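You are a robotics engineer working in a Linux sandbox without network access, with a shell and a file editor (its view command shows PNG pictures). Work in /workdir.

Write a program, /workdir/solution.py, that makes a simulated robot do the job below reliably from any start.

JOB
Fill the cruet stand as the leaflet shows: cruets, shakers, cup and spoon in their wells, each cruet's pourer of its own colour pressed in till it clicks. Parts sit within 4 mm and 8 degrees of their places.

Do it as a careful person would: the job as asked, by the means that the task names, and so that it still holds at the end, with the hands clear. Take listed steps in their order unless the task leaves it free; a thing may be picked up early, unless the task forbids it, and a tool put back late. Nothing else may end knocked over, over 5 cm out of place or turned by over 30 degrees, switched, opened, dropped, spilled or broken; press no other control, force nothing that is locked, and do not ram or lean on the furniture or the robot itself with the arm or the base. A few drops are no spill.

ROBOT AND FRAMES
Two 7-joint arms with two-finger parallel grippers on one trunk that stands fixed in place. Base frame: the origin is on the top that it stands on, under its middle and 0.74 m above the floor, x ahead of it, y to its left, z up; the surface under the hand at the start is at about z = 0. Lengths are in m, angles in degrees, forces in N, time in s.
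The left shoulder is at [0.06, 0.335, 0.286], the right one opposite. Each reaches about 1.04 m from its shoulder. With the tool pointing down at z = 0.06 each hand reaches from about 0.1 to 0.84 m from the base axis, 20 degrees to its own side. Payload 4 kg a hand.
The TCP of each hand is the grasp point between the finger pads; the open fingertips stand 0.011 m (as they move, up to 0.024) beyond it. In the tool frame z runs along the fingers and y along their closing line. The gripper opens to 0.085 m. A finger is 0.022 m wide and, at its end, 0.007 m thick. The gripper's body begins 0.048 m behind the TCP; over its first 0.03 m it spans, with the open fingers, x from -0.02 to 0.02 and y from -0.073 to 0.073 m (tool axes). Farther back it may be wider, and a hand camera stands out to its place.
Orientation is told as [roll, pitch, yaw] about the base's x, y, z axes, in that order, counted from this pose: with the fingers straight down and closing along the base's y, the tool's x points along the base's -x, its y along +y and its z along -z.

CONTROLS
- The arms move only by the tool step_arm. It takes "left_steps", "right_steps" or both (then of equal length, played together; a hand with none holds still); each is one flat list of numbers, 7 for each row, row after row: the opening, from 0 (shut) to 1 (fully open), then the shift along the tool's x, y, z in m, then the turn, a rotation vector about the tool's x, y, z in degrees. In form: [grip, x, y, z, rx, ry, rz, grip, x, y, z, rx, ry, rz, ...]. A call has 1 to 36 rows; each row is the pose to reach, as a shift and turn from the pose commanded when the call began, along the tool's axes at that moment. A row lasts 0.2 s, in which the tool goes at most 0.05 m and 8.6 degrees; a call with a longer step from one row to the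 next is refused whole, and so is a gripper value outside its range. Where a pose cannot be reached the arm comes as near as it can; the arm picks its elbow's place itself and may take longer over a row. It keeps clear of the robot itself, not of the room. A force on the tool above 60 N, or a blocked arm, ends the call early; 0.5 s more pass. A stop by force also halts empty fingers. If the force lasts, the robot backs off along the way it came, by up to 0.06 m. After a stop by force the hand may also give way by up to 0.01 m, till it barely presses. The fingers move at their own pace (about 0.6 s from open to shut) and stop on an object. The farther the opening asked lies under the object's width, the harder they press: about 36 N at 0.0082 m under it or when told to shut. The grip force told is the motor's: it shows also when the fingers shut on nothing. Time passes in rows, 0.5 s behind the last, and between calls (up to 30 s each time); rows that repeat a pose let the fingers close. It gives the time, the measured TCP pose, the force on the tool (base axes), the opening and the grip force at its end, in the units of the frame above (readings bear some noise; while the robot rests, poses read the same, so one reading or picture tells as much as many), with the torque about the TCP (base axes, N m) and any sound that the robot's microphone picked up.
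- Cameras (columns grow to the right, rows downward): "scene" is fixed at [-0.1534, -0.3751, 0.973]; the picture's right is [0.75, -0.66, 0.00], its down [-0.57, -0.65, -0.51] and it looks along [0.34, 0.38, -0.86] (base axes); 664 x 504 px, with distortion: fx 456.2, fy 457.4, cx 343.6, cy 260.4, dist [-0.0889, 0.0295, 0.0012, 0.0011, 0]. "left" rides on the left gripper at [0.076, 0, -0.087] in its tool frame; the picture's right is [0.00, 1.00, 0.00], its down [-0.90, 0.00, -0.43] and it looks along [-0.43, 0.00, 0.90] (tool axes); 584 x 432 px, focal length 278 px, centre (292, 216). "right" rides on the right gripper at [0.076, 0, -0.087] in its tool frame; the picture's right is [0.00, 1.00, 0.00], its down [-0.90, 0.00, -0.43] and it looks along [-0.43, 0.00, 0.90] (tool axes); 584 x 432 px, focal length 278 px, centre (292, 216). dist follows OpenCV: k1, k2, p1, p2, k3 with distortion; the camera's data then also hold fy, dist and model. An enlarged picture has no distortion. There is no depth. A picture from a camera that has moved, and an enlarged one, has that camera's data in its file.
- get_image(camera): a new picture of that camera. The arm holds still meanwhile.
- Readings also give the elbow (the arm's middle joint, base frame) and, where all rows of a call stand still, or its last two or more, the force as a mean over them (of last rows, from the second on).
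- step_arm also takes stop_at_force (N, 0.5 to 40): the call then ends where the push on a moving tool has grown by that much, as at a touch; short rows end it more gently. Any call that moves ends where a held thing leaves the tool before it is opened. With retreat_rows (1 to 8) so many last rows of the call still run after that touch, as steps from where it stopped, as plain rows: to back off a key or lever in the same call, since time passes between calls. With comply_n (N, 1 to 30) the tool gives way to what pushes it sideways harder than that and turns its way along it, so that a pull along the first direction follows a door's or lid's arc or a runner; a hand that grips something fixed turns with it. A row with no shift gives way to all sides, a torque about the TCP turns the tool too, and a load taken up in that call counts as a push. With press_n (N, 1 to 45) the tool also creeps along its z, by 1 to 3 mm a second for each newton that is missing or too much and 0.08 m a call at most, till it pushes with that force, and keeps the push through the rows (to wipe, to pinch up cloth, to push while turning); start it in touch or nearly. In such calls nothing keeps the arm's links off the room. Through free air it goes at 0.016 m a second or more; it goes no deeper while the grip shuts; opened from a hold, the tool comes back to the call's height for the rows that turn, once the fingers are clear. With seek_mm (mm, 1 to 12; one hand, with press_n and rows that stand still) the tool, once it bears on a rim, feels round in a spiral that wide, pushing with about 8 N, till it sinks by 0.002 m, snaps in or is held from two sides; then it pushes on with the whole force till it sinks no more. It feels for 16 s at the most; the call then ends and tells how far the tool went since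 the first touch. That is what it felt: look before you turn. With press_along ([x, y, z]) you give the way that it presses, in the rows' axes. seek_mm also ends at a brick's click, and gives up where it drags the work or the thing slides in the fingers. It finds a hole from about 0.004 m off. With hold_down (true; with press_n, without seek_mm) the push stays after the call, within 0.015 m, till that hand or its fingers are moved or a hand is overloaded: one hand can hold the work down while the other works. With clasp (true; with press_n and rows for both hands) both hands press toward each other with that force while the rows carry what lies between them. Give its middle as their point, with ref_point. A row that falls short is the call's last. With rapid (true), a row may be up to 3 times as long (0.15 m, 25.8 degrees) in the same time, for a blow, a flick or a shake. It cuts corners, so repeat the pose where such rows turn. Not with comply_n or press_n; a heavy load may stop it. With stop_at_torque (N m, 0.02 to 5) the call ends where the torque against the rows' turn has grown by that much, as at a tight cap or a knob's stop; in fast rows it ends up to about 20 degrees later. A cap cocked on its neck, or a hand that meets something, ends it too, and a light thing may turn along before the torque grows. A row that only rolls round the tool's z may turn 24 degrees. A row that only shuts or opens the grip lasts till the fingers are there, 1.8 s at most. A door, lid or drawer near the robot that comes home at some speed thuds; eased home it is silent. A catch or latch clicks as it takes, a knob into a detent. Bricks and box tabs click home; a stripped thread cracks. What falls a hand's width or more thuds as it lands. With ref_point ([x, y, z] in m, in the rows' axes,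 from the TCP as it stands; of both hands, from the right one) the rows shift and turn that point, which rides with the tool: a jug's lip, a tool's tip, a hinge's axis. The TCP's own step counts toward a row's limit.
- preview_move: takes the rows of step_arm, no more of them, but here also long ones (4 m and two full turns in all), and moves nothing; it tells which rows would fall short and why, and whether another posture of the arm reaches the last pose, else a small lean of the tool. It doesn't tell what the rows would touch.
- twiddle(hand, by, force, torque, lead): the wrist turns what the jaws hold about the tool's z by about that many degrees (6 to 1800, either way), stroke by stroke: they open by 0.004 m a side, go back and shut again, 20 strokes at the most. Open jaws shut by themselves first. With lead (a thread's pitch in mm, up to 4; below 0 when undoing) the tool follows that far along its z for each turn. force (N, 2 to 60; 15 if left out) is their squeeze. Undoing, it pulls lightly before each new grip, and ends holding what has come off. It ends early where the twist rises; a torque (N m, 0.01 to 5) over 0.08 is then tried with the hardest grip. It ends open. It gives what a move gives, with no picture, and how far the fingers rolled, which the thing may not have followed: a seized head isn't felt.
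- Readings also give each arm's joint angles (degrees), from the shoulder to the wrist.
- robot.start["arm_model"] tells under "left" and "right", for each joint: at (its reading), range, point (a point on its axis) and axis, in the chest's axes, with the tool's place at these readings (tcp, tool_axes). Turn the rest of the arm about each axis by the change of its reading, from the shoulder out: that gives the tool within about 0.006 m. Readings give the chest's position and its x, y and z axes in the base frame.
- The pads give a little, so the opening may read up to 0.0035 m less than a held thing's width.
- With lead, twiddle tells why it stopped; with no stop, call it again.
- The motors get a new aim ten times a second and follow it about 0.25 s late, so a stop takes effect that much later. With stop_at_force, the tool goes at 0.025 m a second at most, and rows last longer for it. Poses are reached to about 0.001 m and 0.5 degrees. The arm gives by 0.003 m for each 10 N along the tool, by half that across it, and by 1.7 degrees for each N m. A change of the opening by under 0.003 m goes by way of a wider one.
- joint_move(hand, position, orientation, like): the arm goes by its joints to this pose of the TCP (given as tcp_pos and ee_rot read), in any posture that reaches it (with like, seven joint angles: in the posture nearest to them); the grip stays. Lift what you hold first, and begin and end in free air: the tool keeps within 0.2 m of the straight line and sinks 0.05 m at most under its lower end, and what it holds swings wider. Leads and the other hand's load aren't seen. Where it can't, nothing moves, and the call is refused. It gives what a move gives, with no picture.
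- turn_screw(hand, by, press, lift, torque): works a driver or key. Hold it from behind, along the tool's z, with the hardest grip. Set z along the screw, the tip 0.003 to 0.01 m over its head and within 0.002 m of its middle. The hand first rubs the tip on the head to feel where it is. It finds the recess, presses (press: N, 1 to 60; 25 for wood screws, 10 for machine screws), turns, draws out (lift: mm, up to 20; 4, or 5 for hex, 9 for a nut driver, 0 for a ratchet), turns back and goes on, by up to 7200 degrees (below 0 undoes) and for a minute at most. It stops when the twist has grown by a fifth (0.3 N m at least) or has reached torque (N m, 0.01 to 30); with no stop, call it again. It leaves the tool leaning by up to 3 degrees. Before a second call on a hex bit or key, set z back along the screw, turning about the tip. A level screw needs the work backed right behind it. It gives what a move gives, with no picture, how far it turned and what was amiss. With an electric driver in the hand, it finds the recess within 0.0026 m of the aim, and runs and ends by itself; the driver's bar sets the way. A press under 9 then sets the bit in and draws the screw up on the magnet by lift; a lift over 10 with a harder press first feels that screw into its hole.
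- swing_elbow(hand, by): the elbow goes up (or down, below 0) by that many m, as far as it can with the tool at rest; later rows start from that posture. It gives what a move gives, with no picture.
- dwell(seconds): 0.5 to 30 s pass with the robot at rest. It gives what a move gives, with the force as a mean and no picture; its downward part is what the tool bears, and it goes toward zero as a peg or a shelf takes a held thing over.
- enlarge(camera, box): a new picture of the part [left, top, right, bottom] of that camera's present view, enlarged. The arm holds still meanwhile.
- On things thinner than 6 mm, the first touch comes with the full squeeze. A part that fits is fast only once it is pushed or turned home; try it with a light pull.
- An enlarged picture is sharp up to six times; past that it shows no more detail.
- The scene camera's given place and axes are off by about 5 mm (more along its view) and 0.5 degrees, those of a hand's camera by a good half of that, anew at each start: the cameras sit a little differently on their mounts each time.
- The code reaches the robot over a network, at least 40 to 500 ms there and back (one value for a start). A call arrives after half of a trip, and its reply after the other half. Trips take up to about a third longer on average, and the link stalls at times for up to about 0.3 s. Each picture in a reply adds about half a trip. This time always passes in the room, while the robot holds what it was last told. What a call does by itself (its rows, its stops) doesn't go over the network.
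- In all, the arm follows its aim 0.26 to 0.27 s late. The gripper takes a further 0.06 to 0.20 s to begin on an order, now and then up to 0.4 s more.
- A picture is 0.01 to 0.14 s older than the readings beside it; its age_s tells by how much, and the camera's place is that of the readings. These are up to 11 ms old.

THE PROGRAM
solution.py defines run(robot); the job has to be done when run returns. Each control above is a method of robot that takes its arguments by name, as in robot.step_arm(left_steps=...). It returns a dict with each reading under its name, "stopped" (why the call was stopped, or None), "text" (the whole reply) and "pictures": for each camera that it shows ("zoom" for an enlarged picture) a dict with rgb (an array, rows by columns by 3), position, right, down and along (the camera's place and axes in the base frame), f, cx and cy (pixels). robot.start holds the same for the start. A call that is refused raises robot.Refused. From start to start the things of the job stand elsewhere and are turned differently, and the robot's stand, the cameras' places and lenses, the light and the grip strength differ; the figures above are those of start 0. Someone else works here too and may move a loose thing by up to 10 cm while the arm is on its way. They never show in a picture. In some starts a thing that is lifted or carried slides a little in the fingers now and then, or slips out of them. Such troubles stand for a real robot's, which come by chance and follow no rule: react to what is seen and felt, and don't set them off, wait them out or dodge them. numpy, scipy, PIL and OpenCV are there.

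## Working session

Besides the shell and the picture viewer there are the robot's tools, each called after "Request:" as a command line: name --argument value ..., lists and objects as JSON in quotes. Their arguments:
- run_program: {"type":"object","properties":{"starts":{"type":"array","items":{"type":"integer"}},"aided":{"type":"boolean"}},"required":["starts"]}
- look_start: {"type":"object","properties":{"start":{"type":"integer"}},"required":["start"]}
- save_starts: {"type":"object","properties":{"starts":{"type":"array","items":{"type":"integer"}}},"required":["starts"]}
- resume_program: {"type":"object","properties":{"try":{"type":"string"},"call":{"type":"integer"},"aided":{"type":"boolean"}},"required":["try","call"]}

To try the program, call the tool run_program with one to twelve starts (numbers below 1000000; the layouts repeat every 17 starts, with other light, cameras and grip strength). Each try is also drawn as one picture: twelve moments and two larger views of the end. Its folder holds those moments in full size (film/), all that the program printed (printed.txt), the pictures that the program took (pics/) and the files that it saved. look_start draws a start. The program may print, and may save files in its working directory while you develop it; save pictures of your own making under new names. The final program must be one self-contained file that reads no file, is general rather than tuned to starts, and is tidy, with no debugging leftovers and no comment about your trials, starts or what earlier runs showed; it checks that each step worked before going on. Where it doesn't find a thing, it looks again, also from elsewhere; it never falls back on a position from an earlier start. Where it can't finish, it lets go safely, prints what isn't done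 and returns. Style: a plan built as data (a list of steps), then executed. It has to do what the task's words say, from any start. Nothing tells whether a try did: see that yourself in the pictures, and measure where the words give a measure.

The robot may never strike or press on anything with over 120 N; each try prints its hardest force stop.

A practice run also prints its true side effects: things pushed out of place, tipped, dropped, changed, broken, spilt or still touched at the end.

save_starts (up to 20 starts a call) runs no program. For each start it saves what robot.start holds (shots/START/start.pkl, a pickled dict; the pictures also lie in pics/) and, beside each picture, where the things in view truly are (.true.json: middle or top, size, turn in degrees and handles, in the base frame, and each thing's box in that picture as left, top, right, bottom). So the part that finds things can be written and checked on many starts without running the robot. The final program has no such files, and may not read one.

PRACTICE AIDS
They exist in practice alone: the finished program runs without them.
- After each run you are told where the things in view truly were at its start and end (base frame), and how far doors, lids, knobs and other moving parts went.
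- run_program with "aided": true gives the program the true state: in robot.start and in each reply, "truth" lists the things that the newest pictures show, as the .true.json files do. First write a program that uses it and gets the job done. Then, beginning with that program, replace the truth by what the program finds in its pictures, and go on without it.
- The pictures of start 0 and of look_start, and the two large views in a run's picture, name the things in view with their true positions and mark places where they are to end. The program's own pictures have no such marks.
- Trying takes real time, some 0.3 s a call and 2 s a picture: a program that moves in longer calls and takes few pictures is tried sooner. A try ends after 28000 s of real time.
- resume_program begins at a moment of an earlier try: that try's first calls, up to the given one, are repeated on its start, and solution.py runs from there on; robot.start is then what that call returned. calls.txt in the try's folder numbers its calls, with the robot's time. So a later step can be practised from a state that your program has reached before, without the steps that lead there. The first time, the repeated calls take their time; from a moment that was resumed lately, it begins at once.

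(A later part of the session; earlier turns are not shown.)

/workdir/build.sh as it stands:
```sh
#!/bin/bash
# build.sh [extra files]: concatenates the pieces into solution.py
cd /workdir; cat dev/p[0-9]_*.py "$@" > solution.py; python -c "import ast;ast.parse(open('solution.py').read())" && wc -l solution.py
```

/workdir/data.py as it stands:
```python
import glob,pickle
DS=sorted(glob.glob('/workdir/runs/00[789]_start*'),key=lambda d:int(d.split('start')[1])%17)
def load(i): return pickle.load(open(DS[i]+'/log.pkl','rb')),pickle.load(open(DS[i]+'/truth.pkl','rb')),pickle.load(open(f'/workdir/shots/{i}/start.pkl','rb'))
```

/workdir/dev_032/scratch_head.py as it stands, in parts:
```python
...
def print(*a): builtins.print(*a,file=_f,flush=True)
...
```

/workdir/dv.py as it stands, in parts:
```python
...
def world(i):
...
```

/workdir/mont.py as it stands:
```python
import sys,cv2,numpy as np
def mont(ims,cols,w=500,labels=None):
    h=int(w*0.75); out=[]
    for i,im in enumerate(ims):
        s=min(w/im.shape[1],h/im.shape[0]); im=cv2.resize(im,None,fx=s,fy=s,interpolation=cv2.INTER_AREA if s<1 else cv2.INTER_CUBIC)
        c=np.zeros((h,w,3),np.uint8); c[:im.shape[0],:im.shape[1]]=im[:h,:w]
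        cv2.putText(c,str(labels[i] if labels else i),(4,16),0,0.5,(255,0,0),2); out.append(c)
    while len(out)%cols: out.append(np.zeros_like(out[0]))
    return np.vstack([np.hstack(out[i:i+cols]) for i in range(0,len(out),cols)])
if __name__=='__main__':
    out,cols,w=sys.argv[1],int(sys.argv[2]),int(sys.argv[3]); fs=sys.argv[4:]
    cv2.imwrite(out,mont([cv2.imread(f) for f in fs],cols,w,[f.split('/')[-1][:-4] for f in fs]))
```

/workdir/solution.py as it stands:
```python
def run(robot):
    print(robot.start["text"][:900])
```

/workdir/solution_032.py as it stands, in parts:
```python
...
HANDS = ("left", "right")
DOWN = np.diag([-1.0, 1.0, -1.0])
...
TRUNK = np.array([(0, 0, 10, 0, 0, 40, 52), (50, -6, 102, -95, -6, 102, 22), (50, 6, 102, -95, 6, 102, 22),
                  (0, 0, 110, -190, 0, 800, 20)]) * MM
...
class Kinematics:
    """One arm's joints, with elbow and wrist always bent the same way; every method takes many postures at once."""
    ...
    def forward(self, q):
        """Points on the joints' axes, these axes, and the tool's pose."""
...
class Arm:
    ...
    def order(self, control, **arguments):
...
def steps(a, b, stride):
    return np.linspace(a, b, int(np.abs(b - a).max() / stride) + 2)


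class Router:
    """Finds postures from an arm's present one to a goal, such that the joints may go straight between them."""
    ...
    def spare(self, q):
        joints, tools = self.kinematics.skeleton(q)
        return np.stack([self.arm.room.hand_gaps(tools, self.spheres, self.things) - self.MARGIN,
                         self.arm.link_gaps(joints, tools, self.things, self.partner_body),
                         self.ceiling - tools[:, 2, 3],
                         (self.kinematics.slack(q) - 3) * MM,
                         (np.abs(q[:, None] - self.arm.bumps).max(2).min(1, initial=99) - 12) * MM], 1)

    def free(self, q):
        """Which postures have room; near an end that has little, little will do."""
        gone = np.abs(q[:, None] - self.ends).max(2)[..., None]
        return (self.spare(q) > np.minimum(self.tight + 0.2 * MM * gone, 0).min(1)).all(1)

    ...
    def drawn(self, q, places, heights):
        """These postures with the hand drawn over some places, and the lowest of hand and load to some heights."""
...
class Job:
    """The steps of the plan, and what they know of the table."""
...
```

```bash
cd /workdir; grep -h -i "refus" runs/0[23]*/log.txt | cut -c8-260 | sed 's/^ *//' | sort | uniq -c | sort -rn | head -20; grep -h "STOP" runs/0[23]*/log.txt | grep -v touch | cut -c1-220 | head; grep -n "TRUNK =\|ELBOW_REAR\|HAND_REAR" solution_032.py | head -5; grep -h -i "bounds" runs/0[23]*/log.txt | head -3; sed -n 1689,1755p solution_032.py
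```

```text
      2 REFUSED joint_move it found no way there; nothing moved [ 101.   54.  -24.   85.   64.  113. -153.] from [array([ 102.,   71.,  -21.,   82.,   65.,  104., -165.])]
      2 REFUSED joint_move it found no way there; nothing moved [ 100.   54.  -25.   85.   65.  114. -153.] from [array([ 102.,   72.,  -22.,   82.,   66.,  106., -165.])]
      2 REFUSED joint_move it found no way there; nothing moved [ 100.   54.  -25.   85.   64.  114. -153.] from [array([ 102.,   72.,  -22.,   82.,   66.,  105., -165.])]
      1 REFUSED joint_move it found no way there; nothing moved [108.  38.   8.  93.  36.  72. -32.] from [array([ 96.,   5.,  29.,  76.,   4.,  89., -43.])]
      1 REFUSED joint_move it found no way there; nothing moved [-54. -45. -39.  99. -27.  72.  19.] from [array([-59., -14., -39.,  72., -16.,  94.,  15.])]
      1 REFUSED joint_move it found no way there; nothing moved [-46.  30.  96. 134.  32. 108. -73.] from [array([-74.,  20., 100., 137.,  35.,  94., -76.])]
      1 REFUSED joint_move it found no way there; nothing moved [-21.  71. -47. 102. -55.  80. -35.] from [array([ 15.,  68., -52.,  71., -25.,  77., -55.])]
      1 REFUSED joint_move it found no way there; nothing moved [-159.  -79.   30.  134.   39.  112.  -23.] from [array([-159.,  -78.,   26.,  132.,   40.,  114.,  -27.])]
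      1 REFUSED joint_move it found no way there; nothing moved [-152.  -49.   11.  139.   39.  112.  -69.] from [array([-158.,  -30.,   24.,  132.,   46.,  101.,  -65.])]
      1 REFUSED joint_move it found no way there; nothing moved [-151.  -40.   -9.  126.   30.  114.  -59.] from [array([-151.,  -36.,    2.,  128.,   36.,  109.,  -64.])]
      1 REFUSED joint_move it found no way there; nothing moved [-149.  -34.    5.  130.   29.  107.  -64.] from [array([-155.,  -31.,   13.,  129.,   43.,  103.,  -66.])]
      1 REFUSED joint_move it found no way there; nothing moved [-131.  -61.  -32.  117.   35.  114.   85.] from [array([-105.,   26., -121.,  119.,  -41.,  111.,  -95.])]
      1 REFUSED joint_move it found no way there; nothing moved [-130.  -56.    6.   77.   -4.  107.   30.] from [array([-92., -34., -17.,  75.,  -8., 100.,  20.])]
      1 REFUSED joint_move it found no way there; nothing moved [-123.  -69.  -37.   87.   15.  100.   22.] from [array([-80., -36., -46.,  80.,  26., 109., -12.])]
      1 REFUSED joint_move it found no way there; nothing moved [-119.  -52.  -36.   99.   -1.  107.  -68.] from [array([-128.,  -49.,  -28.,  106.,    8.,  107.,  -66.])]
      1 REFUSED joint_move it found no way there; nothing moved [ 99.  61.  19. 110.  45. 113. -80.] from [array([ 100.,   44.,    1.,   92.,   40.,   87., -117.])]
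      1 REFUSED joint_move it found no way there; nothing moved [ 135. -104.   29.  110.  -33.  103.  -83.] from [array([114., -70.,  52., 115., -19., 101., -73.])]
      1 REFUSED joint_move it found no way there; nothing moved [ 102.   61.  -18.   79.   67.  103. -153.] from [array([ 102.,   71.,  -21.,   82.,   65.,  104., -165.])]
      1 REFUSED joint_move it found no way there; nothing moved [  3.  55. -10. 106. -70. 101.   3.] from [array([ 15.,  52.,  -2.,  79., -52., 106.,  -3.])]
1106.5   call 665 step_arm {'stop_at_force': 15} [ 326.3 -102.9  104.3] F [-0.3, -0.5, 0.2] w0.0  STOP stopped in row 13 (right hand): the held thing left the tool; the commanded pose is now the measured one
 269.6   call 142 step_arm {'stop_at_force': 15} [413.2 294.  190.7] F [0.2, -0.3, 0.7] w0.0  STOP stopped in row 1 (left hand): the held thing left the tool; the commanded pose is now the measured one
 972.5    call 551 joint_move {} [231.3  -8.9 118.6] F [0.3, 0.3, -0.2] w0.0  STOP stopped (right hand): the held thing left the tool; the commanded pose is now the measured one
 968.4     call 565 step_arm {'stop_at_force': 12} [120.2  25.6 165.1] F [0.0, 0.5, -0.3] w0.2  STOP stopped in row 4 (right hand): the held thing left the tool; the commanded pose is now the measured one
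 674.0     call 416 step_arm {'press_n': 8, 'seek_mm': 5} [242.4 -61.2 140.4] F [-0.4, 0.7, 1.1] w27.1  STOP stopped in row 3 (left hand): it sank and bears again, or is held from two sides; the commanded pose is now the
1338.7    call 788 joint_move {} [229.4 462.5 128.5] F [1.2, -0.4, 0.4] w0.0  STOP stopped (left hand): the held thing left the tool; the commanded pose is now the measured one
 531.4   call 279 step_arm {'stop_at_force': 15} [439.2 312.  175.1] F [0.3, -0.3, -0.6] w0.0  STOP stopped in row 9 (left hand): the held thing left the tool; the commanded pose is now the measured one
 567.2   call 301 step_arm {'stop_at_force': 15} [437.5 312.5 178.9] F [0.4, -0.1, 0.1] w0.0  STOP stopped in row 11 (left hand): the held thing left the tool; the commanded pose is now the measured one
 521.7   call 280 step_arm {'stop_at_force': 15} [323.7 534.1 176.6] F [0.0, 0.9, -0.7] w0.0  STOP stopped in row 12 (left hand): the held thing left the tool; the commanded pose is now the measured one
302:ELBOW_REAR, HAND_REAR = -0.14, 0.01
303:TRUNK = np.array([(0, 0, 10, 0, 0, 40, 52), (50, -6, 102, -95, -6, 102, 22), (50, 6, 102, -95, 6, 102, 22),
1181:        return np.minimum.reduce([room[:, 2:].min(1), joints[:, 2, 0] - ELBOW_REAR, tools[:, 0, 3] - HAND_REAR,
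def towards(direction):
    """A wish for viewpoint: to look from this direction."""
    return lambda tools, sights: (angle(sights, -direction) / 12) ** 2


def viewpoint(arm, target, points, distance, earlier, slope, wish=None):
    """A tool pose and posture from which the camera shows the points well, unlike the earlier views, or None."""
    spins, farther = np.vstack([ATTITUDES] * 2), np.repeat([0, 1], len(ATTITUDES))
    sights = spins @ SIGHT
    eyes = target - (distance * (1 + 0.3 * farther))[:, None] * sights
    tools = frame(eyes - spins @ arm.lens.mount[:3, 3], spins)
    things, partner = arm.room.without(), arm.partner
    hiders = [thing for thing in things if thing.distance(target[None])[0] > 3 * MM]
    bodies = np.vstack([arm.room.fixtures]
                       + [partner.body(hand=hand_capsules(partner.width))] * (partner.load is not None))
    costs = (norm(tools[:, :3, 3] - arm.tool[:3, 3]) / 0.25 + ((angle(sights, -EZ) - slope) / 15) ** 2 + 1.5 * farther
             + angle(spins[:, :, 0], arm.tool[:3, 0]) / 70 + angle(spins[:, :, 2], -EZ) / 40)
    for view in earlier:
        costs += (np.maximum(42 - angle(sights, target - view.pose[:3, 3]), 0) / 10) ** 2
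    costs += wish(tools, sights) if wish else 0
    costs[~arm.kinematics.may_reach(tools)] = np.inf
    for batch in np.array_split(np.flatnonzero(np.isfinite(costs)), 16):
        probes = points[:, None] + (eyes[batch, None] - points)[:, :, None] * np.geomspace(0.015, 0.7, 16)[:, None]
        costs[batch] += 8 * ((clearance(probes, hiders, MM) < 0) | (capsule_gaps(probes, bodies) < 0)).any(2).mean(1)
    spheres = arm.spheres()

    def solve(i):
        return arm.room.hand_gaps(tools[i], spheres, things) > 22 * MM and arm.posture_for([tools[i]], things)

    best = Planner.cheapest(costs, solve)
    return best and (tools[best[1]], best[2])


# ---------------------------------------------------------------- the job

POURERS = {tone + " pourer": cruet for cruet, tone in CRUETS.items()}
SHAKERS = ["salt shaker", "pepper shaker"]
ORDER = [*CRUETS, *POURERS, *SHAKERS, "cup", "spoon"]
PLAN = [
    ("survey", ORDER),
    ("make_room", ORDER),
    ("seat", CRUETS),
    ("face_labels", CRUETS),
    ("seat", POURERS),
    ("seat", SHAKERS),
    ("seat", ["cup"]),
    ("seat", ["spoon"]),
    ("inspect", ORDER),
]

# Tool places as x, y, z and forward lean.
PARKS = {"left": (0.40, 0.40, 0.56, 25), "right": (0.40, -0.32, 0.56, 25)}
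OVERVIEWS = {
    "left": [(0.48, 0.45, 0.43, 0), (0.33, 0.5, 0.42, 15), (0.33, 0.15, 0.42, 15), (0.48, 0.08, 0.43, 0)],
    "right": [(0.48, -0.32, 0.43, 0), (0.33, -0.34, 0.42, 15), (0.33, -0.12, 0.42, 15), (0.48, -0.05, 0.43, 0)],
}
PLUG, WELL_DEPTH = 14 * MM, (STAND_TOP - WELL_FLOOR) * MM
LABEL_SLACK, LEAN_SLACK, SLOT_PLAY = 4, 2.8, 4.7
STRICTNESS = {CRUET: 1.2, POURER: 1.2, SHAKER: 1.2, CUP: 1, SPOON: 1.55}
TAPS = 1.4 * MM * np.array([(0, 0), (0, 1), (0, -1), (1, 0), (-1, 0), (0, 2), (0, -2),
                            (1, 1), (-1, 1), (1, -1), (-1, -1)])
TRIES, PATIENCE = 10, 5000


def overhead(x, y, z, lean, yaw=180):
    return frame((x, y, z), turn(EY, -lean) @ turn(EZ, yaw) @ DOWN)
```

```bash
cd /workdir && cat dv.py | head -40; sed -n 1,200p mock.py | head -150
```

```text
"""dev helpers"""
import sys,glob,pickle,time
for f in sorted(glob.glob('/workdir/dev/p[0-9]_*.py')): exec(compile(open(f).read(),f,'exec'))
from data import load
from mont import mont
np.set_printoptions(precision=2,suppress=True,linewidth=160)
def other(hand): return HANDS[hand=='left']
NAMES={'cup':'steel mixing cup','spoon':'steel tablespoon','stand':'cruet stand'}
def mkviews(L,S):
    K={h:Kinematics(S,h) for h in HANDS}; lens={}; V=[]
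    for P in L:
        h=P['hand']; tool=frame(*P['tcp'])
        if h not in lens: lens[h]=Lens(P,tool)
        o=other(h)
        body=np.vstack([TRUNK,placed(tool,np.vstack([finger_capsules(P['width']),PALM])),K[h].capsules(P['q'][h])[:3],K[o].capsules(P['q'][o]),placed(K[o].forward(P['q'][o])[2],np.vstack([finger_capsules(0.085),PALM,CAMERA_BODY]))])
        v=View(P,lens[h],tool,body); v.tag=P['tag']; v.hand=h; v.raw=P['rgb']; V.append(v)
    return V,lens
def draw(v,things,z=2,mask=False,crop=None,others=()):
    im=cv2.resize(np.ascontiguousarray(v.raw[...,::-1]),None,fx=z,fy=z,interpolation=cv2.INTER_CUBIC)
    if mask:
        m=cv2.resize(v.open,None,fx=z,fy=z,interpolation=cv2.INTER_NEAREST)==0; im[m]=im[m]*0.7+np.array([70,20,0])
    for t in things:
        if t.pose is None: continue
        for p in v.outline(t,[o for o in others if o.name!=t.name and o.pose is not None])[1]: cv2.circle(im,tuple(np.round(((p+0.5)*z-0.5)*16).astype(int)),18,(255,0,0) if 'stand' not in t.name else (255,255,0),-1,cv2.LINE_AA,4)
    if crop is not None:
        c=(v.project(crop.centre[None])[0]+0.5)*z; r=crop.shape.reach*1.15*v.f/local(v.pose,crop.centre)[2]*z
        im=cv2.getRectSubPix(im,(int(r*2.66),int(r*2)),(float(c[0]),float(c[1])))
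    return im
def getviews(i):
    L,T,S=load(i); V,lens=mkviews(L,S); sp,c=pickle.load(open('/workdir/tmp/calib.pkl','rb'))[i]
    for h in lens: lens[h].mount,lens[h].stretch=c[h]
    for v in V: v.mask()
    st=all_things()[0][0].at(sp); P=carry(sp,grid(np.linspace(-130,130,40),[-70,-12,-8,72],[38.5])*MM)
    for h in lens: lens[h].balance(np.median(np.vstack([colour(sample(v.rgb,v.project(P))[v.sees(P)]) for v in V if v.hand==h and v.tag in('survey','stand')]),0))
    return V,T,st,S
def truthpose(t,length,sign=1):
    yaw,tilt=t['yaw'],t['tilt']
    R=turn(EZ,yaw)@turn(EX,tilt*sign) if tilt else turn(EZ,yaw)
    return frame(np.array(t['centre'])-R[:,2]*length/2,R)
PARTS={'oil cruet':(CRUET,'green'),'balsamic cruet':(CRUET,'purple'),'lemon cruet':(CRUET,'yellow'),'syrup cruet':(CRUET,'orange'),
"""kinematic mock: runs the Job's logic with oracle perception.  python mock.py [-r] layouts..."""
import dv,warnings; warnings.simplefilter('ignore')
from dv import *
class MView:
    def __init__(s,arm): s.pose=arm.tool@arm.lens.mount; s.f=278; s.lens=arm.lens
    def sees(s,p,t=()): return np.ones(len(p),bool)
class Mock:
    class Refused(Exception): pass
    def __init__(s,S): s.start=S; s.clock=0; s.job=None; s.calls=0
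    def out(s,arm,q,w=None,stopped=None,heard=None):
        setq(arm,q); s.calls+=1
        if w is not None: arm.readings[arm.hand+'_width']=w
        return dict(stopped=stopped,heard=heard)
    def dwell(s,seconds): s.clock+=seconds+.5; return dict(stopped=None)
    def joint_move(s,hand,position,orientation,like):
        a=s.job.arms[HANDS.index(hand)]; s.clock+=np.abs(a.posture-like).max()/20+1.2
        tool=frame(position,Rotation.from_euler('xyz',orientation,degrees=True).as_matrix()@DOWN)
        return s.out(a,a.kinematics.follow(np.array(like),tool))
    def step_arm(s,left_steps=None,right_steps=None,stop_at_force=None,**k):
        a=s.job.arms[left_steps is None]; rows=np.reshape(left_steps or right_steps,(-1,7)); t0,q=a.tool,a.posture; stop=None
        for r in rows:
            t=t0@frame(r[1:4],from_vector(np.radians(r[4:]))); q=a.kinematics.follow(q,t); s.clock+=.2
            if a.load is None and stop_at_force==2.5 and s.job.room.hand_gaps(t[None],hand_beads(a.width),s.job.room.without('spoon'))[0]<0: stop='touch'; break
            if a.load is not None and stop_at_force and s.floor is not None and (t@a.load.pose)[2,3]<s.floor and t[2,3]<t0[2,3]-1e-4: stop='touch'; break
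        if a.kinematics.slack(q)<0: print('   LIMIT',a.hand,np.round(q))
        s.clock+=.8; return s.out(a,q,max(rows[-1,0]*FULL_OPENING,s.block[a.hand]),stop,s.sound(a,stop,rows))
    latched=set(); popped=False; last=None
    def sound(s,a,stop,rows):
        if stop and a.load is not None and a.load.name in POURERS and a.held.pose[2,3]>0.1 and a.load.name not in s.latched:
            s.latched=s.latched|{a.load.name}; s.last=a.load.name; return 'snap'
        if a.load is None and s.last and not s.popped: s.popped=True; s.latched=s.latched-{s.last}; return 'pop'
def mock(i,change=None,names=None,verbose=False):
    room,arms,parts=world(i); S=arms[0].robot.start; R=Mock(S); job=R.job=Job(R); R.block=dict(left=0,right=0); R.floor=None; notes=[]
    Arm.picture=lambda s,*a,**k: MView(s)
    dv.fit=lambda t,*a,**k:job.things.get(t.name,t); dv.support=lambda *a:0.5; dv.polish=lambda t,*a:(0.5,t); dv.labelled=lambda t,*a:(t,1); dv.in_fingers=lambda t,*a:t; dv.settle=dv.polish
    job.refresh=lambda *a:None
    def close_on(arm,part,grasp,dig=0): R.block[arm.hand]=grasp.width; R.floor=None; Job.close_on(job,arm,part,grasp,0 if st['adj'] else dig); R.floor=part.pose[2,3] if st['adj'] else None
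    def lower(arm,goal,depth): R.floor=goal[2,3]; r=Job.lower(job,arm,goal,depth); R.floor=None; return r
    rng=np.random.default_rng(i); st=dict(adj=0)
    def let_go(arm):
        n=arm.load.name; Job.let_go(job,arm); R.block[arm.hand]=0
        if n in job.contents() and not st['adj']:
            t=job.things[n]; seat=job.seat_of(n)[0]
            if n=='spoon': job.things[n]=t.at(seat@frame(0*EX,turn(EX,-4.8)))
            elif n in CRUETS and rng.random()<0.3: job.things[n]=t.at(t.pose@flat(0,0,rng.normal(0,15)))
    def adjust(part,hinge,spin,views):
        st['adj']=1; R.floor=None
        try:
            before=part.pose; Job.adjust(job,part,hinge,spin,views); notes.append('adj:%s%.0f'%(part.name[:3],apart(before,job.things[part.name].pose)[1]))
            if part.name in POURERS:
                c=job.things[POURERS[part.name]]; job.things[c.name]=c.at(job.things[part.name].pose@inverse(before)@c.pose)
        finally: st['adj']=0
    job.adjust=adjust
    def press_home(part,views):
        st['adj']=1
        try: Job.press_home(job,part,views); notes.append('press:'+part.name[:3])
        finally: st['adj']=0
    job.press_home=press_home
    def draw_out(part):
        plan=job.planner.tug(part); notes.append('TUG:'+part.name[:3]); Job.draw_out(job,part)
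        job.things[part.name]=part.at(shifted(part.pose,0.7*(plan[2][2]-plan[2][1])[:3,3]))
    job.draw_out=draw_out
    def put(arm,rest,to_seat=True):
        n,g=arm.load.name,arm.grasp; r=Job.put(job,arm,rest,to_seat)
        if not r or n=='spoon': notes.append('%s%s:%s%.0f/%.0f'%(n[:3],'' if r else '>rest',arm.hand[0],angle(g.tool[:3,2],-EZ),g.width*1e3))
        return r
    def measure(arm):
        r=Job.measure_load(job,arm)
        if not r: notes.append('nowatch:'+arm.load.name[:3])
        else:
            sight=unit(arm.held.centre-r[0].pose[:3,3]); W.append((np.degrees(np.arccos(abs(sight@arm.tool[:3,1]))),angle(sight,-EZ)))
        return r
    W=[]; job.close_on,job.lower,job.let_go,job.put,job.measure_load=close_on,lower,let_go,put,measure
    dv.print=lambda *a: (notes.append('!'+str(a[0])[:60]), verbose and print(int(R.clock),*a,notes[-4:])); t0=time.time()
    try:
        n=len(job.overview()) if not change else 8
        if n<8: notes.append('views%d'%n)
    except Mishap as e: notes.append('SURVEY '+str(e))
    job.things.update(room.things); job.room.bounds=room.bounds; job.room.unseen_height=0
    if change: change(job)
    for step,ns in PLAN[1:]:
        if names is None or step=='seat': getattr(job,step)([n for n in ns if names is None or n in names])
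    if names is None: job.finish()
    W=np.array(W or [(0,0)])
    print(i,'sim%.0f cpu%.0f'%(R.clock,time.time()-t0),'watch %.0f/%.0f'%(np.median(W[:,0]),W[:,0].max()),'' if names is None or set(names)<=job.seated else 'FAIL',' '.join(list(dict.fromkeys(notes))[:14]).replace('!The cruet stand is filled.','OK'),flush=True)
    return job
if __name__=='__main__':
    for i in sys.argv[1:]:
        if i!='-v': mock(int(i),verbose='-v' in sys.argv)
```

```bash
cd /workdir && cat > tmp/b.py <<'EOF'
from dv import *
for i in range(17):
    room,arms,parts=world(i); print(i,room.bounds.ravel(),end=' | ')
print(); S=arms[0].robot.start
for h in HANDS: print(S['arm_model'][h]['range'], Kinematics(S,h).signs)
print(TRUNK*1000)
EOF
python tmp/b.py
cat > dev/x_walk.py <<'EOF'


import pickle, time
def run(robot):
    job = Job(robot)
    room = job.room
    room.bounds[0, 1] = -0.66
    rng = np.random.default_rng(int(abs(robot.start["left_ft_force"][0] * 1000 + robot.start["left_tcp_pos"][0] * 1e5)))
    records = []
    t0 = time.time()
    homes = [a.posture for a in job.arms]
    for n in range(1100):
        k = (n // 25) % 2
        arm = job.arms[k]
        here = arm.posture
        router = Router(arm, here)
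        router.tight = np.minimum(router.spare(router.ends), 0) - 0.0
        for _ in range(40):
            aim = here + rng.normal(0, 25, 7) + 0.15 * (homes[k] - here) * [0, 1, 1, 1, 1, 1, 1]
            if rng.random() < 0.6:
                aim = router.drawn(aim[None], np.clip(arm.kinematics.forward(aim)[2][:2, 3], [0.15, -0.4], [0.55, 0.5]), rng.uniform(0.29, 0.5))[0]
            q = steps(here, aim, 2)[1:int(rng.integers(6, 23))]
            count = np.append(router.free(q), False).argmin()
            if count >= 3:
                break
        else:
            q, count = steps(here, homes[k], 20)[1:2], 1
        q = q[count - 1]
        tool = arm.kinematics.forward(q)[2]
        angles = Rotation.from_matrix(tool[:3, :3] @ DOWN).as_euler("xyz", degrees=True)
        clock = arm.readings["clock"]
        try:
            reply = arm.order("joint_move", hand=arm.hand, position=tool[:3, 3].tolist(), orientation=angles.tolist(), like=q.tolist())
            result = reply["stopped"] or ""
        except Refusal as r:
            result = "REFUSED " + str(r)
        records.append(dict(hand=arm.hand, before=here, like=q, after=arm.posture, other=arm.partner.posture, result=result,
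                            width=arm.width, dt=arm.readings["clock"] - clock))
        if n % 100 == 99:
            pickle.dump((records, {k: v for k, v in robot.start.items() if k not in ("pictures", "truth")}), open("walk.pkl", "wb"))
        if time.time() - t0 > 420:
            break
    pickle.dump((records, {k: v for k, v in robot.start.items() if k not in ("pictures", "truth")}), open("walk.pkl", "wb"))
    print(len(records), "moves;", sum(r["result"].startswith("REF") for r in records), "refused;",
          sum(np.abs(r["after"] - r["like"]).max() > 15 and not r["result"].startswith("REF") for r in records), "other posture")
    raise SystemError("experiment only")
EOF
./build.sh dev/x_walk.py; sed -n 1757,1800p solution_032.py
```

```text
0 [ 0.   -0.54  0.72  0.66] | 1 [ 0.   -0.69  0.73  0.51] | 2 [ 0.   -0.44  0.73  0.76] | 3 [ 0.   -0.59  0.72  0.61] | 4 [ 0.   -0.54  0.72  0.66] | 5 [ 0.   -0.54  0.73  0.66] | 6 [ 0.   -0.54  0.72  0.66] | 7 [ 0.   -0.64  0.72  0.56] | 8 [ 0.   -0.74  0.73  0.46] | 9 [ 0.   -0.59  0.66  0.61] | 10 [ 0.   -0.54  0.73  0.66] | 11 [ 0.   -0.64  0.71  0.56] | 12 [ 0.   -0.64  0.71  0.56] | 13 [ 0.   -0.64  0.72  0.56] | 14 [ 0.   -0.49  0.73  0.71] | 15 [ 0.   -0.44  0.71  0.76] | 16 [ 0.   -0.64  0.72  0.56] | 
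[[-175.0, 175.0], [-126.0, 126.0], [-175.0, 175.0], [2.0, 145.0], [-175.0, 175.0], [-117.0, 117.0], [-175.0, 175.0]] [-1.  1.  1.  1.  1.  1.  1.]
[[-175.0, 175.0], [-126.0, 126.0], [-175.0, 175.0], [2.0, 145.0], [-175.0, 175.0], [-117.0, 117.0], [-175.0, 175.0]] [ 1.  1. -1.  1. -1.  1. -1.]
[[   0.    0.   10.    0.    0.   40.   52.]
 [  50.   -6.  102.  -95.   -6.  102.   22.]
 [  50.    6.  102.  -95.    6.  102.   22.]
 [   0.    0.  110. -190.    0.  800.   20.]]
2450 solution.py
class Job:
    """The steps of the plan, and what they know of the table."""

    def __init__(self, robot):
        self.room, self.readings = Room(), dict(robot.start)
        self.things = self.room.things
        self.arms = [Arm(robot, hand, self.readings, self.room) for hand in HANDS]
        for arm, partner in zip(self.arms, self.arms[::-1]):
            arm.partner, arm.parked_body = partner, np.repeat(arm.body()[:1], 2, 0)
        for arm in self.arms:
            tool = overhead(*PARKS[arm.hand])
            arm.parking = tool, arm.posture_for([tool], [])[1]
            arm.parked_body = arm.body(arm.parking[1])
        self.furniture, parts = all_things()
        self.parts = {part.name: part for part in parts}
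        self.planner = Planner(self.room, self.arms, [])
        self.seated, self.label_errors, self.doubts = set(), {}, []
        self.rounds = 0

    # ---- where things belong

    def seat_of(self, name, things=None):
        """The pose that a part is to end in, and the things that it goes into."""
        things = things or self.things
        if cruet := POURERS.get(name):
            pose = things[cruet].pose if cruet in things else self.seat_of(cruet, things)[0]
            return pose @ frame(EZ * (CRUET.height - PLUG)), [cruet]
        x, y = np.array(WELLS.get(name, SLOT)[:2]) * MM
        return things["stand"].pose @ flat(x, y, 0, WELL_FLOOR * MM), ["stand"]

    def contents(self):
        """The names of the parts that are in the stand, or nearly so."""
        return [name for name in ORDER
                if name in self.things and apart(self.things[name].pose, self.seat_of(name)[0])[0] < 0.016]

    def fallen(self, part):
        """1 for a spoon that has fallen back in its slot, -1 for one that has fallen forward, else 0."""
        lean = 90 - angle(part.pose[:3, 2], self.things["stand"].pose[:3, 1])
        return np.sign(lean) if part.shape is SPOON and abs(lean) > LEAN_SLACK else 0

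    def spare_clicks(self):
        """How many more pourers were heard to click in, and not to pop out again, than count as seated."""
        return self.room.clicks - len(self.seated.intersection(POURERS))
```

Request:
run_program --starts '[8,25,42,59,1,18,35,52]' --aided true

```text
start 8: the program crashed; ended at 548 s after 311 calls; force stops 0; side effects: none; picture: runs/037_start8/film.png
truly, at the start (base frame, m): cruet stand middle [0.192, -0.132, 0.019], turned 171.0 degrees; oil cruet middle [0.435, 0.116, 0.071], turned 64.0 degrees; balsamic cruet middle [0.421, -0.05, 0.059], turned -3.0 degrees; lemon cruet middle [0.205, 0.255, 0.059], turned -59.0 degrees; syrup cruet middle [0.176, 0.022, 0.059], turned 129.0 degrees; steel mixing cup middle [0.469, -0.537, 0.04], turned 7.0 degrees; steel tablespoon middle [0.256, -0.536, 0.024], turned -147.0 degrees; salt shaker middle [0.309, 0.309, 0.035], turned -53.0 degrees; pepper shaker middle [0.262, 0.061, 0.047], turned 22.0 degrees; green pourer middle [0.417, -0.427, 0.041], turned 105.0 degrees; purple pourer middle [0.442, -0.258, 0.029], turned -103.0 degrees; yellow pourer middle [0.192, -0.351, 0.029], turned 60.0 degrees; orange pourer middle [0.385, -0.509, 0.041], turned -162.0 degrees; leaflet middle [0.625, -0.118, 0.133], turned -89.0 degrees; drying board middle [0.369, -0.49, 0.018], turned -92.0 degrees; bamboo board middle [0.364, 0.143, 0.006], turned -85.0 degrees
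truly, at the end (base frame, m): cruet stand middle [0.192, -0.132, 0.019], turned 171.0 degrees; oil cruet middle [0.435, 0.116, 0.071], turned 64.0 degrees; balsamic cruet middle [0.421, -0.05, 0.059], turned -3.0 degrees; lemon cruet middle [0.205, 0.255, 0.059], turned -59.0 degrees; syrup cruet middle [0.176, 0.022, 0.059], turned 129.0 degrees; steel mixing cup middle [0.469, -0.537, 0.04], turned 7.0 degrees; salt shaker middle [0.309, 0.309, 0.035], turned -53.0 degrees; pepper shaker middle [0.262, 0.061, 0.047], turned 22.0 degrees; green pourer middle [0.417, -0.427, 0.041], turned 105.0 degrees; purple pourer middle [0.442, -0.258, 0.029], turned -103.0 degrees; yellow pourer middle [0.192, -0.351, 0.029], turned 60.0 degrees; orange pourer middle [0.385, -0.509, 0.041], turned -162.0 degrees; leaflet middle [0.625, -0.118, 0.133], turned -89.0 degrees; bamboo board middle [0.364, 0.143, 0.006], turned -85.0 degrees
311 moves; 5 refused; 1 other posture
Traceback (most recent call last):
  File "solution.py", line 2450, in run
    raise SystemError("experiment only")
SystemError: experiment only

start 25: the program crashed; ended at 544 s after 292 calls; force stops 0; side effects: none; picture: runs/037_start25/film.png
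truly, at the start (base frame, m): cruet stand middle [0.192, -0.132, 0.019], turned 171.0 degrees; oil cruet middle [0.435, 0.116, 0.071], turned 64.0 degrees; balsamic cruet middle [0.421, -0.05, 0.059], turned -3.0 degrees; lemon cruet middle [0.205, 0.255, 0.059], turned -59.0 degrees; syrup cruet middle [0.176, 0.022, 0.059], turned 129.0 degrees; steel mixing cup middle [0.469, -0.537, 0.04], turned 7.0 degrees; steel tablespoon middle [0.256, -0.536, 0.024], turned -147.0 degrees; salt shaker middle [0.309, 0.309, 0.035], turned -53.0 degrees; pepper shaker middle [0.262, 0.061, 0.047], turned 22.0 degrees; green pourer middle [0.417, -0.427, 0.041], turned 105.0 degrees; purple pourer middle [0.442, -0.258, 0.029], turned -103.0 degrees; yellow pourer middle [0.192, -0.351, 0.029], turned 60.0 degrees; orange pourer middle [0.385, -0.509, 0.041], turned -162.0 degrees; leaflet middle [0.625, -0.118, 0.133], turned -89.0 degrees; drying board middle [0.369, -0.49, 0.018], turned -92.0 degrees; bamboo board middle [0.364, 0.143, 0.006], turned -85.0 degrees
truly, at the end (base frame, m): cruet stand middle [0.192, -0.132, 0.019], turned 171.0 degrees; oil cruet middle [0.435, 0.116, 0.071], turned 64.0 degrees; balsamic cruet middle [0.421, -0.05, 0.059], turned -3.0 degrees; lemon cruet middle [0.205, 0.255, 0.059], turned -59.0 degrees; syrup cruet middle [0.176, 0.022, 0.059], turned 129.0 degrees; steel mixing cup middle [0.469, -0.537, 0.04], turned 7.0 degrees; steel tablespoon middle [0.256, -0.536, 0.024], turned -147.0 degrees; salt shaker middle [0.309, 0.309, 0.035], turned -53.0 degrees; pepper shaker middle [0.262, 0.061, 0.047], turned 22.0 degrees; green pourer middle [0.417, -0.427, 0.041], turned 105.0 degrees; purple pourer middle [0.442, -0.258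, 0.029], turned -103.0 degrees; yellow pourer middle [0.192, -0.351, 0.029], turned 60.0 degrees; orange pourer middle [0.385, -0.509, 0.041], turned -162.0 degrees; leaflet middle [0.625, -0.118, 0.133], turned -89.0 degrees; drying board middle [0.369, -0.49, 0.018], turned -92.0 degrees; folded t-shirt middle [0.325, 0.6, 0.03], turned -89.0 degrees
292 moves; 0 refused; 2 other posture
Traceback (most recent call last):
  File "solution.py", line 2450, in run
    raise SystemError("experiment only")
SystemError: experiment only

start 42: the program crashed; ended at 522 s after 274 calls; force stops 0; side effects: none; picture: runs/037_start42/film.png
truly, at the start (base frame, m): cruet stand middle [0.192, -0.132, 0.019], turned 171.0 degrees; oil cruet middle [0.435, 0.116, 0.071], turned 64.0 degrees; balsamic cruet middle [0.421, -0.05, 0.059], turned -3.0 degrees; lemon cruet middle [0.205, 0.255, 0.059], turned -59.0 degrees; syrup cruet middle [0.176, 0.022, 0.059], turned 128.0 degrees; steel mixing cup middle [0.469, -0.537, 0.04], turned 7.0 degrees; steel tablespoon middle [0.256, -0.536, 0.024], turned -147.0 degrees; pepper shaker middle [0.262, 0.061, 0.047], turned 22.0 degrees; green pourer middle [0.417, -0.427, 0.041], turned 105.0 degrees; purple pourer middle [0.442, -0.258, 0.029], turned -103.0 degrees; yellow pourer middle [0.192, -0.351, 0.029], turned 59.0 degrees; orange pourer middle [0.385, -0.509, 0.041], turned -162.0 degrees; leaflet middle [0.625, -0.118, 0.133], turned -89.0 degrees; drying board middle [0.369, -0.49, 0.018], turned -92.0 degrees; bamboo board middle [0.364, 0.143, 0.006], turned -85.0 degrees
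truly, at the end (base frame, m): cruet stand middle [0.192, -0.132, 0.019], turned 171.0 degrees; oil cruet middle [0.435, 0.116, 0.071], turned 64.0 degrees; balsamic cruet middle [0.421, -0.05, 0.059], turned -3.0 degrees; lemon cruet middle [0.205, 0.255, 0.059], turned -59.0 degrees; syrup cruet middle [0.176, 0.022, 0.059], turned 128.0 degrees; steel mixing cup middle [0.469, -0.537, 0.04], turned 7.0 degrees; steel tablespoon middle [0.256, -0.536, 0.024], turned -147.0 degrees; salt shaker middle [0.309, 0.309, 0.035], turned -53.0 degrees; pepper shaker middle [0.262, 0.061, 0.047], turned 22.0 degrees; green pourer middle [0.417, -0.427, 0.041], turned 105.0 degrees; purple pourer middle [0.442, -0.258, 0.029], turned -103.0 degrees; yellow pourer middle [0.192, -0.351, 0.029], turned 59.0 degrees; orange pourer middle [0.385, -0.509, 0.041], turned -162.0 degrees; leaflet middle [0.625, -0.118, 0.133], turned -89.0 degrees
274 moves; 1 refused; 4 other posture
Traceback (most recent call last):
  File "solution.py", line 2450, in run
    raise SystemError("experiment only")
SystemError: experiment only

start 59: the program crashed; ended at 523 s after 249 calls; force stops 0; side effects: none; picture: runs/037_start59/film.png
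truly, at the start (base frame, m): cruet stand middle [0.192, -0.132, 0.019], turned 171.0 degrees; oil cruet middle [0.435, 0.116, 0.071], turned 64.0 degrees; balsamic cruet middle [0.421, -0.05, 0.059], turned -3.0 degrees; lemon cruet middle [0.205, 0.255, 0.059], turned -59.0 degrees; syrup cruet middle [0.176, 0.022, 0.059], turned 128.0 degrees; steel mixing cup middle [0.469, -0.537, 0.04], turned 7.0 degrees; steel tablespoon middle [0.256, -0.536, 0.024], turned -147.0 degrees; salt shaker middle [0.309, 0.309, 0.035], turned -53.0 degrees; pepper shaker middle [0.262, 0.061, 0.047], turned 22.0 degrees; green pourer middle [0.417, -0.427, 0.041], turned 105.0 degrees; purple pourer middle [0.442, -0.258, 0.029], turned -103.0 degrees; yellow pourer middle [0.192, -0.351, 0.029], turned 59.0 degrees; orange pourer middle [0.385, -0.509, 0.041], turned -162.0 degrees; leaflet middle [0.625, -0.118, 0.133], turned -89.0 degrees; drying board middle [0.369, -0.49, 0.018], turned -92.0 degrees; bamboo board middle [0.364, 0.143, 0.006], turned -85.0 degrees
truly, at the end (base frame, m): cruet stand middle [0.192, -0.132, 0.019], turned 171.0 degrees; oil cruet middle [0.435, 0.116, 0.071], turned 64.0 degrees; balsamic cruet middle [0.421, -0.05, 0.059], turned -3.0 degrees; lemon cruet middle [0.205, 0.255, 0.059], turned -59.0 degrees; steel mixing cup middle [0.469, -0.537, 0.04], turned 7.0 degrees; steel tablespoon middle [0.256, -0.536, 0.024], turned -147.0 degrees; salt shaker middle [0.309, 0.309, 0.035], turned -53.0 degrees; green pourer middle [0.417, -0.427, 0.041], turned 105.0 degrees; purple pourer middle [0.442, -0.258, 0.029], turned -103.0 degrees; yellow pourer middle [0.192, -0.351, 0.029], turned 59.0 degrees; orange pourer middle [0.385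, -0.509, 0.041], turned -162.0 degrees
249 moves; 5 refused; 6 other posture
Traceback (most recent call last):
  File "solution.py", line 2450, in run
    raise SystemError("experiment only")
SystemError: experiment only

start 1: the program crashed; ended at 537 s after 253 calls; force stops 0; side effects: none; picture: runs/037_start1/film.png
truly, at the start (base frame, m): cruet stand middle [0.277, -0.098, 0.019], turned 2.0 degrees; oil cruet middle [0.289, 0.386, 0.059], turned -101.0 degrees; balsamic cruet middle [0.247, 0.464, 0.022], turned -134.0 degrees; lemon cruet middle [0.14, 0.165, 0.022], turned 92.0 degrees; syrup cruet middle [0.416, 0.348, 0.059], turned 166.0 degrees; steel mixing cup middle [0.459, -0.266, 0.04], turned -154.0 degrees; steel tablespoon middle [0.32, -0.506, 0.012], turned 3.0 degrees; salt shaker middle [0.28, 0.12, 0.047], turned -151.0 degrees; pepper shaker middle [0.436, 0.175, 0.047], turned -93.0 degrees; green pourer middle [0.42, -0.552, 0.029], turned -10.0 degrees; purple pourer middle [0.223, -0.541, 0.029], turned -117.0 degrees; yellow pourer middle [0.349, -0.272, 0.025], turned -92.0 degrees; orange pourer middle [0.368, -0.295, 0.041], turned -51.0 degrees; leaflet middle [0.63, -0.084, 0.133], turned -89.0 degrees; drying board middle [0.354, -0.375, 0.018], turned -89.0 degrees; bamboo board middle [0.359, 0.198, 0.006], turned -90.0 degrees
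truly, at the end (base frame, m): cruet stand middle [0.277, -0.098, 0.019], turned 2.0 degrees; oil cruet middle [0.289, 0.386, 0.059], turned -101.0 degrees; balsamic cruet middle [0.247, 0.464, 0.022], turned -134.0 degrees; lemon cruet middle [0.14, 0.165, 0.022], turned 92.0 degrees; steel mixing cup middle [0.459, -0.266, 0.04], turned -154.0 degrees; steel tablespoon middle [0.32, -0.506, 0.012], turned 3.0 degrees; pepper shaker middle [0.436, 0.175, 0.047], turned -93.0 degrees; green pourer middle [0.42, -0.552, 0.029], turned -10.0 degrees; purple pourer middle [0.223, -0.541, 0.029], turned -117.0 degrees; yellow pourer middle [0.349, -0.272, 0.025], turned -92.0 degrees; orange pourer middle [0.368, -0.295, 0.041], turned -51.0 degrees; red t-shirt middle [0.114, 0.642, 0.02], its own corners (two of the hem, then the upper outer ends) [[0.07, 0.663, 0.001], [0.102, 0.659, 0.002], [0.052, 0.672, 0.003], [0.145, 0.588, 0.001]], the middle of its top edge [0.122, 0.711, 0.002], 28% lying open
253 moves; 2 refused; 4 other posture
Traceback (most recent call last):
  File "solution.py", line 2450, in run
    raise SystemError("experiment only")
SystemError: experiment only

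start 18: the program crashed; ended at 545 s after 301 calls; force stops 0; side effects: none; picture: runs/037_start18/film.png
truly, at the start (base frame, m): cruet stand middle [0.277, -0.098, 0.019], turned 2.0 degrees; balsamic cruet middle [0.247, 0.464, 0.022], turned -134.0 degrees; lemon cruet middle [0.14, 0.165, 0.022], turned 92.0 degrees; steel mixing cup middle [0.459, -0.266, 0.04], turned -154.0 degrees; steel tablespoon middle [0.32, -0.506, 0.012], turned 3.0 degrees; salt shaker middle [0.28, 0.12, 0.047], turned -151.0 degrees; pepper shaker middle [0.436, 0.175, 0.047], turned -93.0 degrees; green pourer middle [0.42, -0.552, 0.029], turned -10.0 degrees; yellow pourer middle [0.349, -0.272, 0.025], turned -92.0 degrees; orange pourer middle [0.368, -0.295, 0.041], turned -51.0 degrees; leaflet middle [0.63, -0.084, 0.133], turned -89.0 degrees; drying board middle [0.354, -0.375, 0.018], turned -89.0 degrees; bamboo board middle [0.359, 0.198, 0.006], turned -90.0 degrees
truly, at the end (base frame, m): cruet stand middle [0.277, -0.098, 0.019], turned 2.0 degrees; oil cruet middle [0.289, 0.386, 0.059], turned -101.0 degrees; balsamic cruet middle [0.247, 0.464, 0.022], turned -134.0 degrees; lemon cruet middle [0.14, 0.165, 0.022], turned 92.0 degrees; syrup cruet middle [0.416, 0.348, 0.059], turned 166.0 degrees; steel mixing cup middle [0.459, -0.266, 0.04], turned -154.0 degrees; steel tablespoon middle [0.32, -0.506, 0.012], turned 3.0 degrees; salt shaker middle [0.28, 0.12, 0.047], turned -151.0 degrees; pepper shaker middle [0.436, 0.175, 0.047], turned -93.0 degrees; drying board middle [0.354, -0.375, 0.018], turned -89.0 degrees; bamboo board middle [0.359, 0.198, 0.006], turned -90.0 degrees
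301 moves; 2 refused; 1 other posture
Traceback (most recent call last):
  File "solution.py", line 2450, in run
    raise SystemError("experiment only")
SystemError: experiment only

start 35: the program crashed; ended at 518 s after 286 calls; force stops 0; side effects: none; picture: runs/037_start35/film.png
truly, at the start (base frame, m): cruet stand middle [0.277, -0.098, 0.019], turned 2.0 degrees; oil cruet middle [0.289, 0.386, 0.059], turned -101.0 degrees; balsamic cruet middle [0.247, 0.464, 0.022], turned -134.0 degrees; lemon cruet middle [0.14, 0.165, 0.022], turned 92.0 degrees; syrup cruet middle [0.416, 0.348, 0.059], turned 166.0 degrees; steel mixing cup middle [0.459, -0.266, 0.04], turned -154.0 degrees; steel tablespoon middle [0.32, -0.506, 0.012], turned 3.0 degrees; salt shaker middle [0.28, 0.12, 0.047], turned -151.0 degrees; pepper shaker middle [0.436, 0.175, 0.047], turned -93.0 degrees; green pourer middle [0.42, -0.552, 0.029], turned -10.0 degrees; purple pourer middle [0.223, -0.541, 0.029], turned -117.0 degrees; yellow pourer middle [0.349, -0.272, 0.025], turned -92.0 degrees; orange pourer middle [0.368, -0.295, 0.041], turned -51.0 degrees; drying board middle [0.354, -0.375, 0.018], turned -89.0 degrees; leaflet middle [0.63, -0.084, 0.133], turned -89.0 degrees
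truly, at the end (base frame, m): cruet stand middle [0.277, -0.098, 0.019], turned 2.0 degrees; balsamic cruet middle [0.247, 0.464, 0.022], turned -134.0 degrees; lemon cruet middle [0.14, 0.165, 0.022], turned 92.0 degrees; syrup cruet middle [0.416, 0.348, 0.059], turned 166.0 degrees; steel mixing cup middle [0.459, -0.266, 0.04], turned -154.0 degrees; steel tablespoon middle [0.32, -0.506, 0.012], turned 3.0 degrees; salt shaker middle [0.28, 0.12, 0.047], turned -151.0 degrees; pepper shaker middle [0.436, 0.175, 0.047], turned -93.0 degrees; yellow pourer middle [0.349, -0.272, 0.025], turned -92.0 degrees; orange pourer middle [0.368, -0.295, 0.041], turned -51.0 degrees; bamboo board middle [0.359, 0.198, 0.006], turned -90.0 degrees
286 moves; 2 refused; 2 other posture
Traceback (most recent call last):
  File "solution.py", line 2450, in run
    raise SystemError("experiment only")
SystemError: experiment only

start 52: the program crashed; ended at 553 s after 267 calls; force stops 0; side effects: none; picture: runs/037_start52/film.png
truly, at the start (base frame, m): cruet stand middle [0.277, -0.098, 0.019], turned 2.0 degrees; oil cruet middle [0.289, 0.386, 0.059], turned -101.0 degrees; balsamic cruet middle [0.246, 0.464, 0.022], turned -134.0 degrees; lemon cruet middle [0.14, 0.165, 0.022], turned 92.0 degrees; syrup cruet middle [0.415, 0.348, 0.059], turned 166.0 degrees; steel mixing cup middle [0.459, -0.266, 0.04], turned -154.0 degrees; steel tablespoon middle [0.32, -0.506, 0.012], turned 3.0 degrees; salt shaker middle [0.28, 0.12, 0.047], turned -151.0 degrees; pepper shaker middle [0.436, 0.175, 0.047], turned -93.0 degrees; green pourer middle [0.42, -0.552, 0.029], turned -10.0 degrees; purple pourer middle [0.223, -0.541, 0.029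], turned -117.0 degrees; yellow pourer middle [0.349, -0.272, 0.025], turned -92.0 degrees; orange pourer middle [0.368, -0.295, 0.041], turned -51.0 degrees; drying board middle [0.354, -0.375, 0.018], turned -89.0 degrees; leaflet middle [0.63, -0.084, 0.133], turned -89.0 degrees
truly, at the end (base frame, m): cruet stand middle [0.277, -0.098, 0.019], turned 2.0 degrees; oil cruet middle [0.289, 0.386, 0.059], turned -101.0 degrees; balsamic cruet middle [0.246, 0.464, 0.022], turned -134.0 degrees; lemon cruet middle [0.14, 0.165, 0.022], turned 92.0 degrees; syrup cruet middle [0.415, 0.348, 0.059], turned 166.0 degrees; steel mixing cup middle [0.459, -0.266, 0.04], turned -154.0 degrees; steel tablespoon middle [0.32, -0.506, 0.012], turned 3.0 degrees; salt shaker middle [0.28, 0.12, 0.047], turned -151.0 degrees; pepper shaker middle [0.436, 0.175, 0.047], turned -93.0 degrees; green pourer middle [0.42, -0.552, 0.029], turned -10.0 degrees; purple pourer middle [0.223, -0.541, 0.029], turned -117.0 degrees; yellow pourer middle [0.349, -0.272, 0.025], turned -92.0 degrees; orange pourer middle [0.368, -0.295, 0.041], turned -51.0 degrees
267 moves; 0 refused; 4 other posture
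Traceback (most recent call last):
  File "solution.py", line 2450, in run
    raise SystemError("experiment only")
SystemError: experiment only
```

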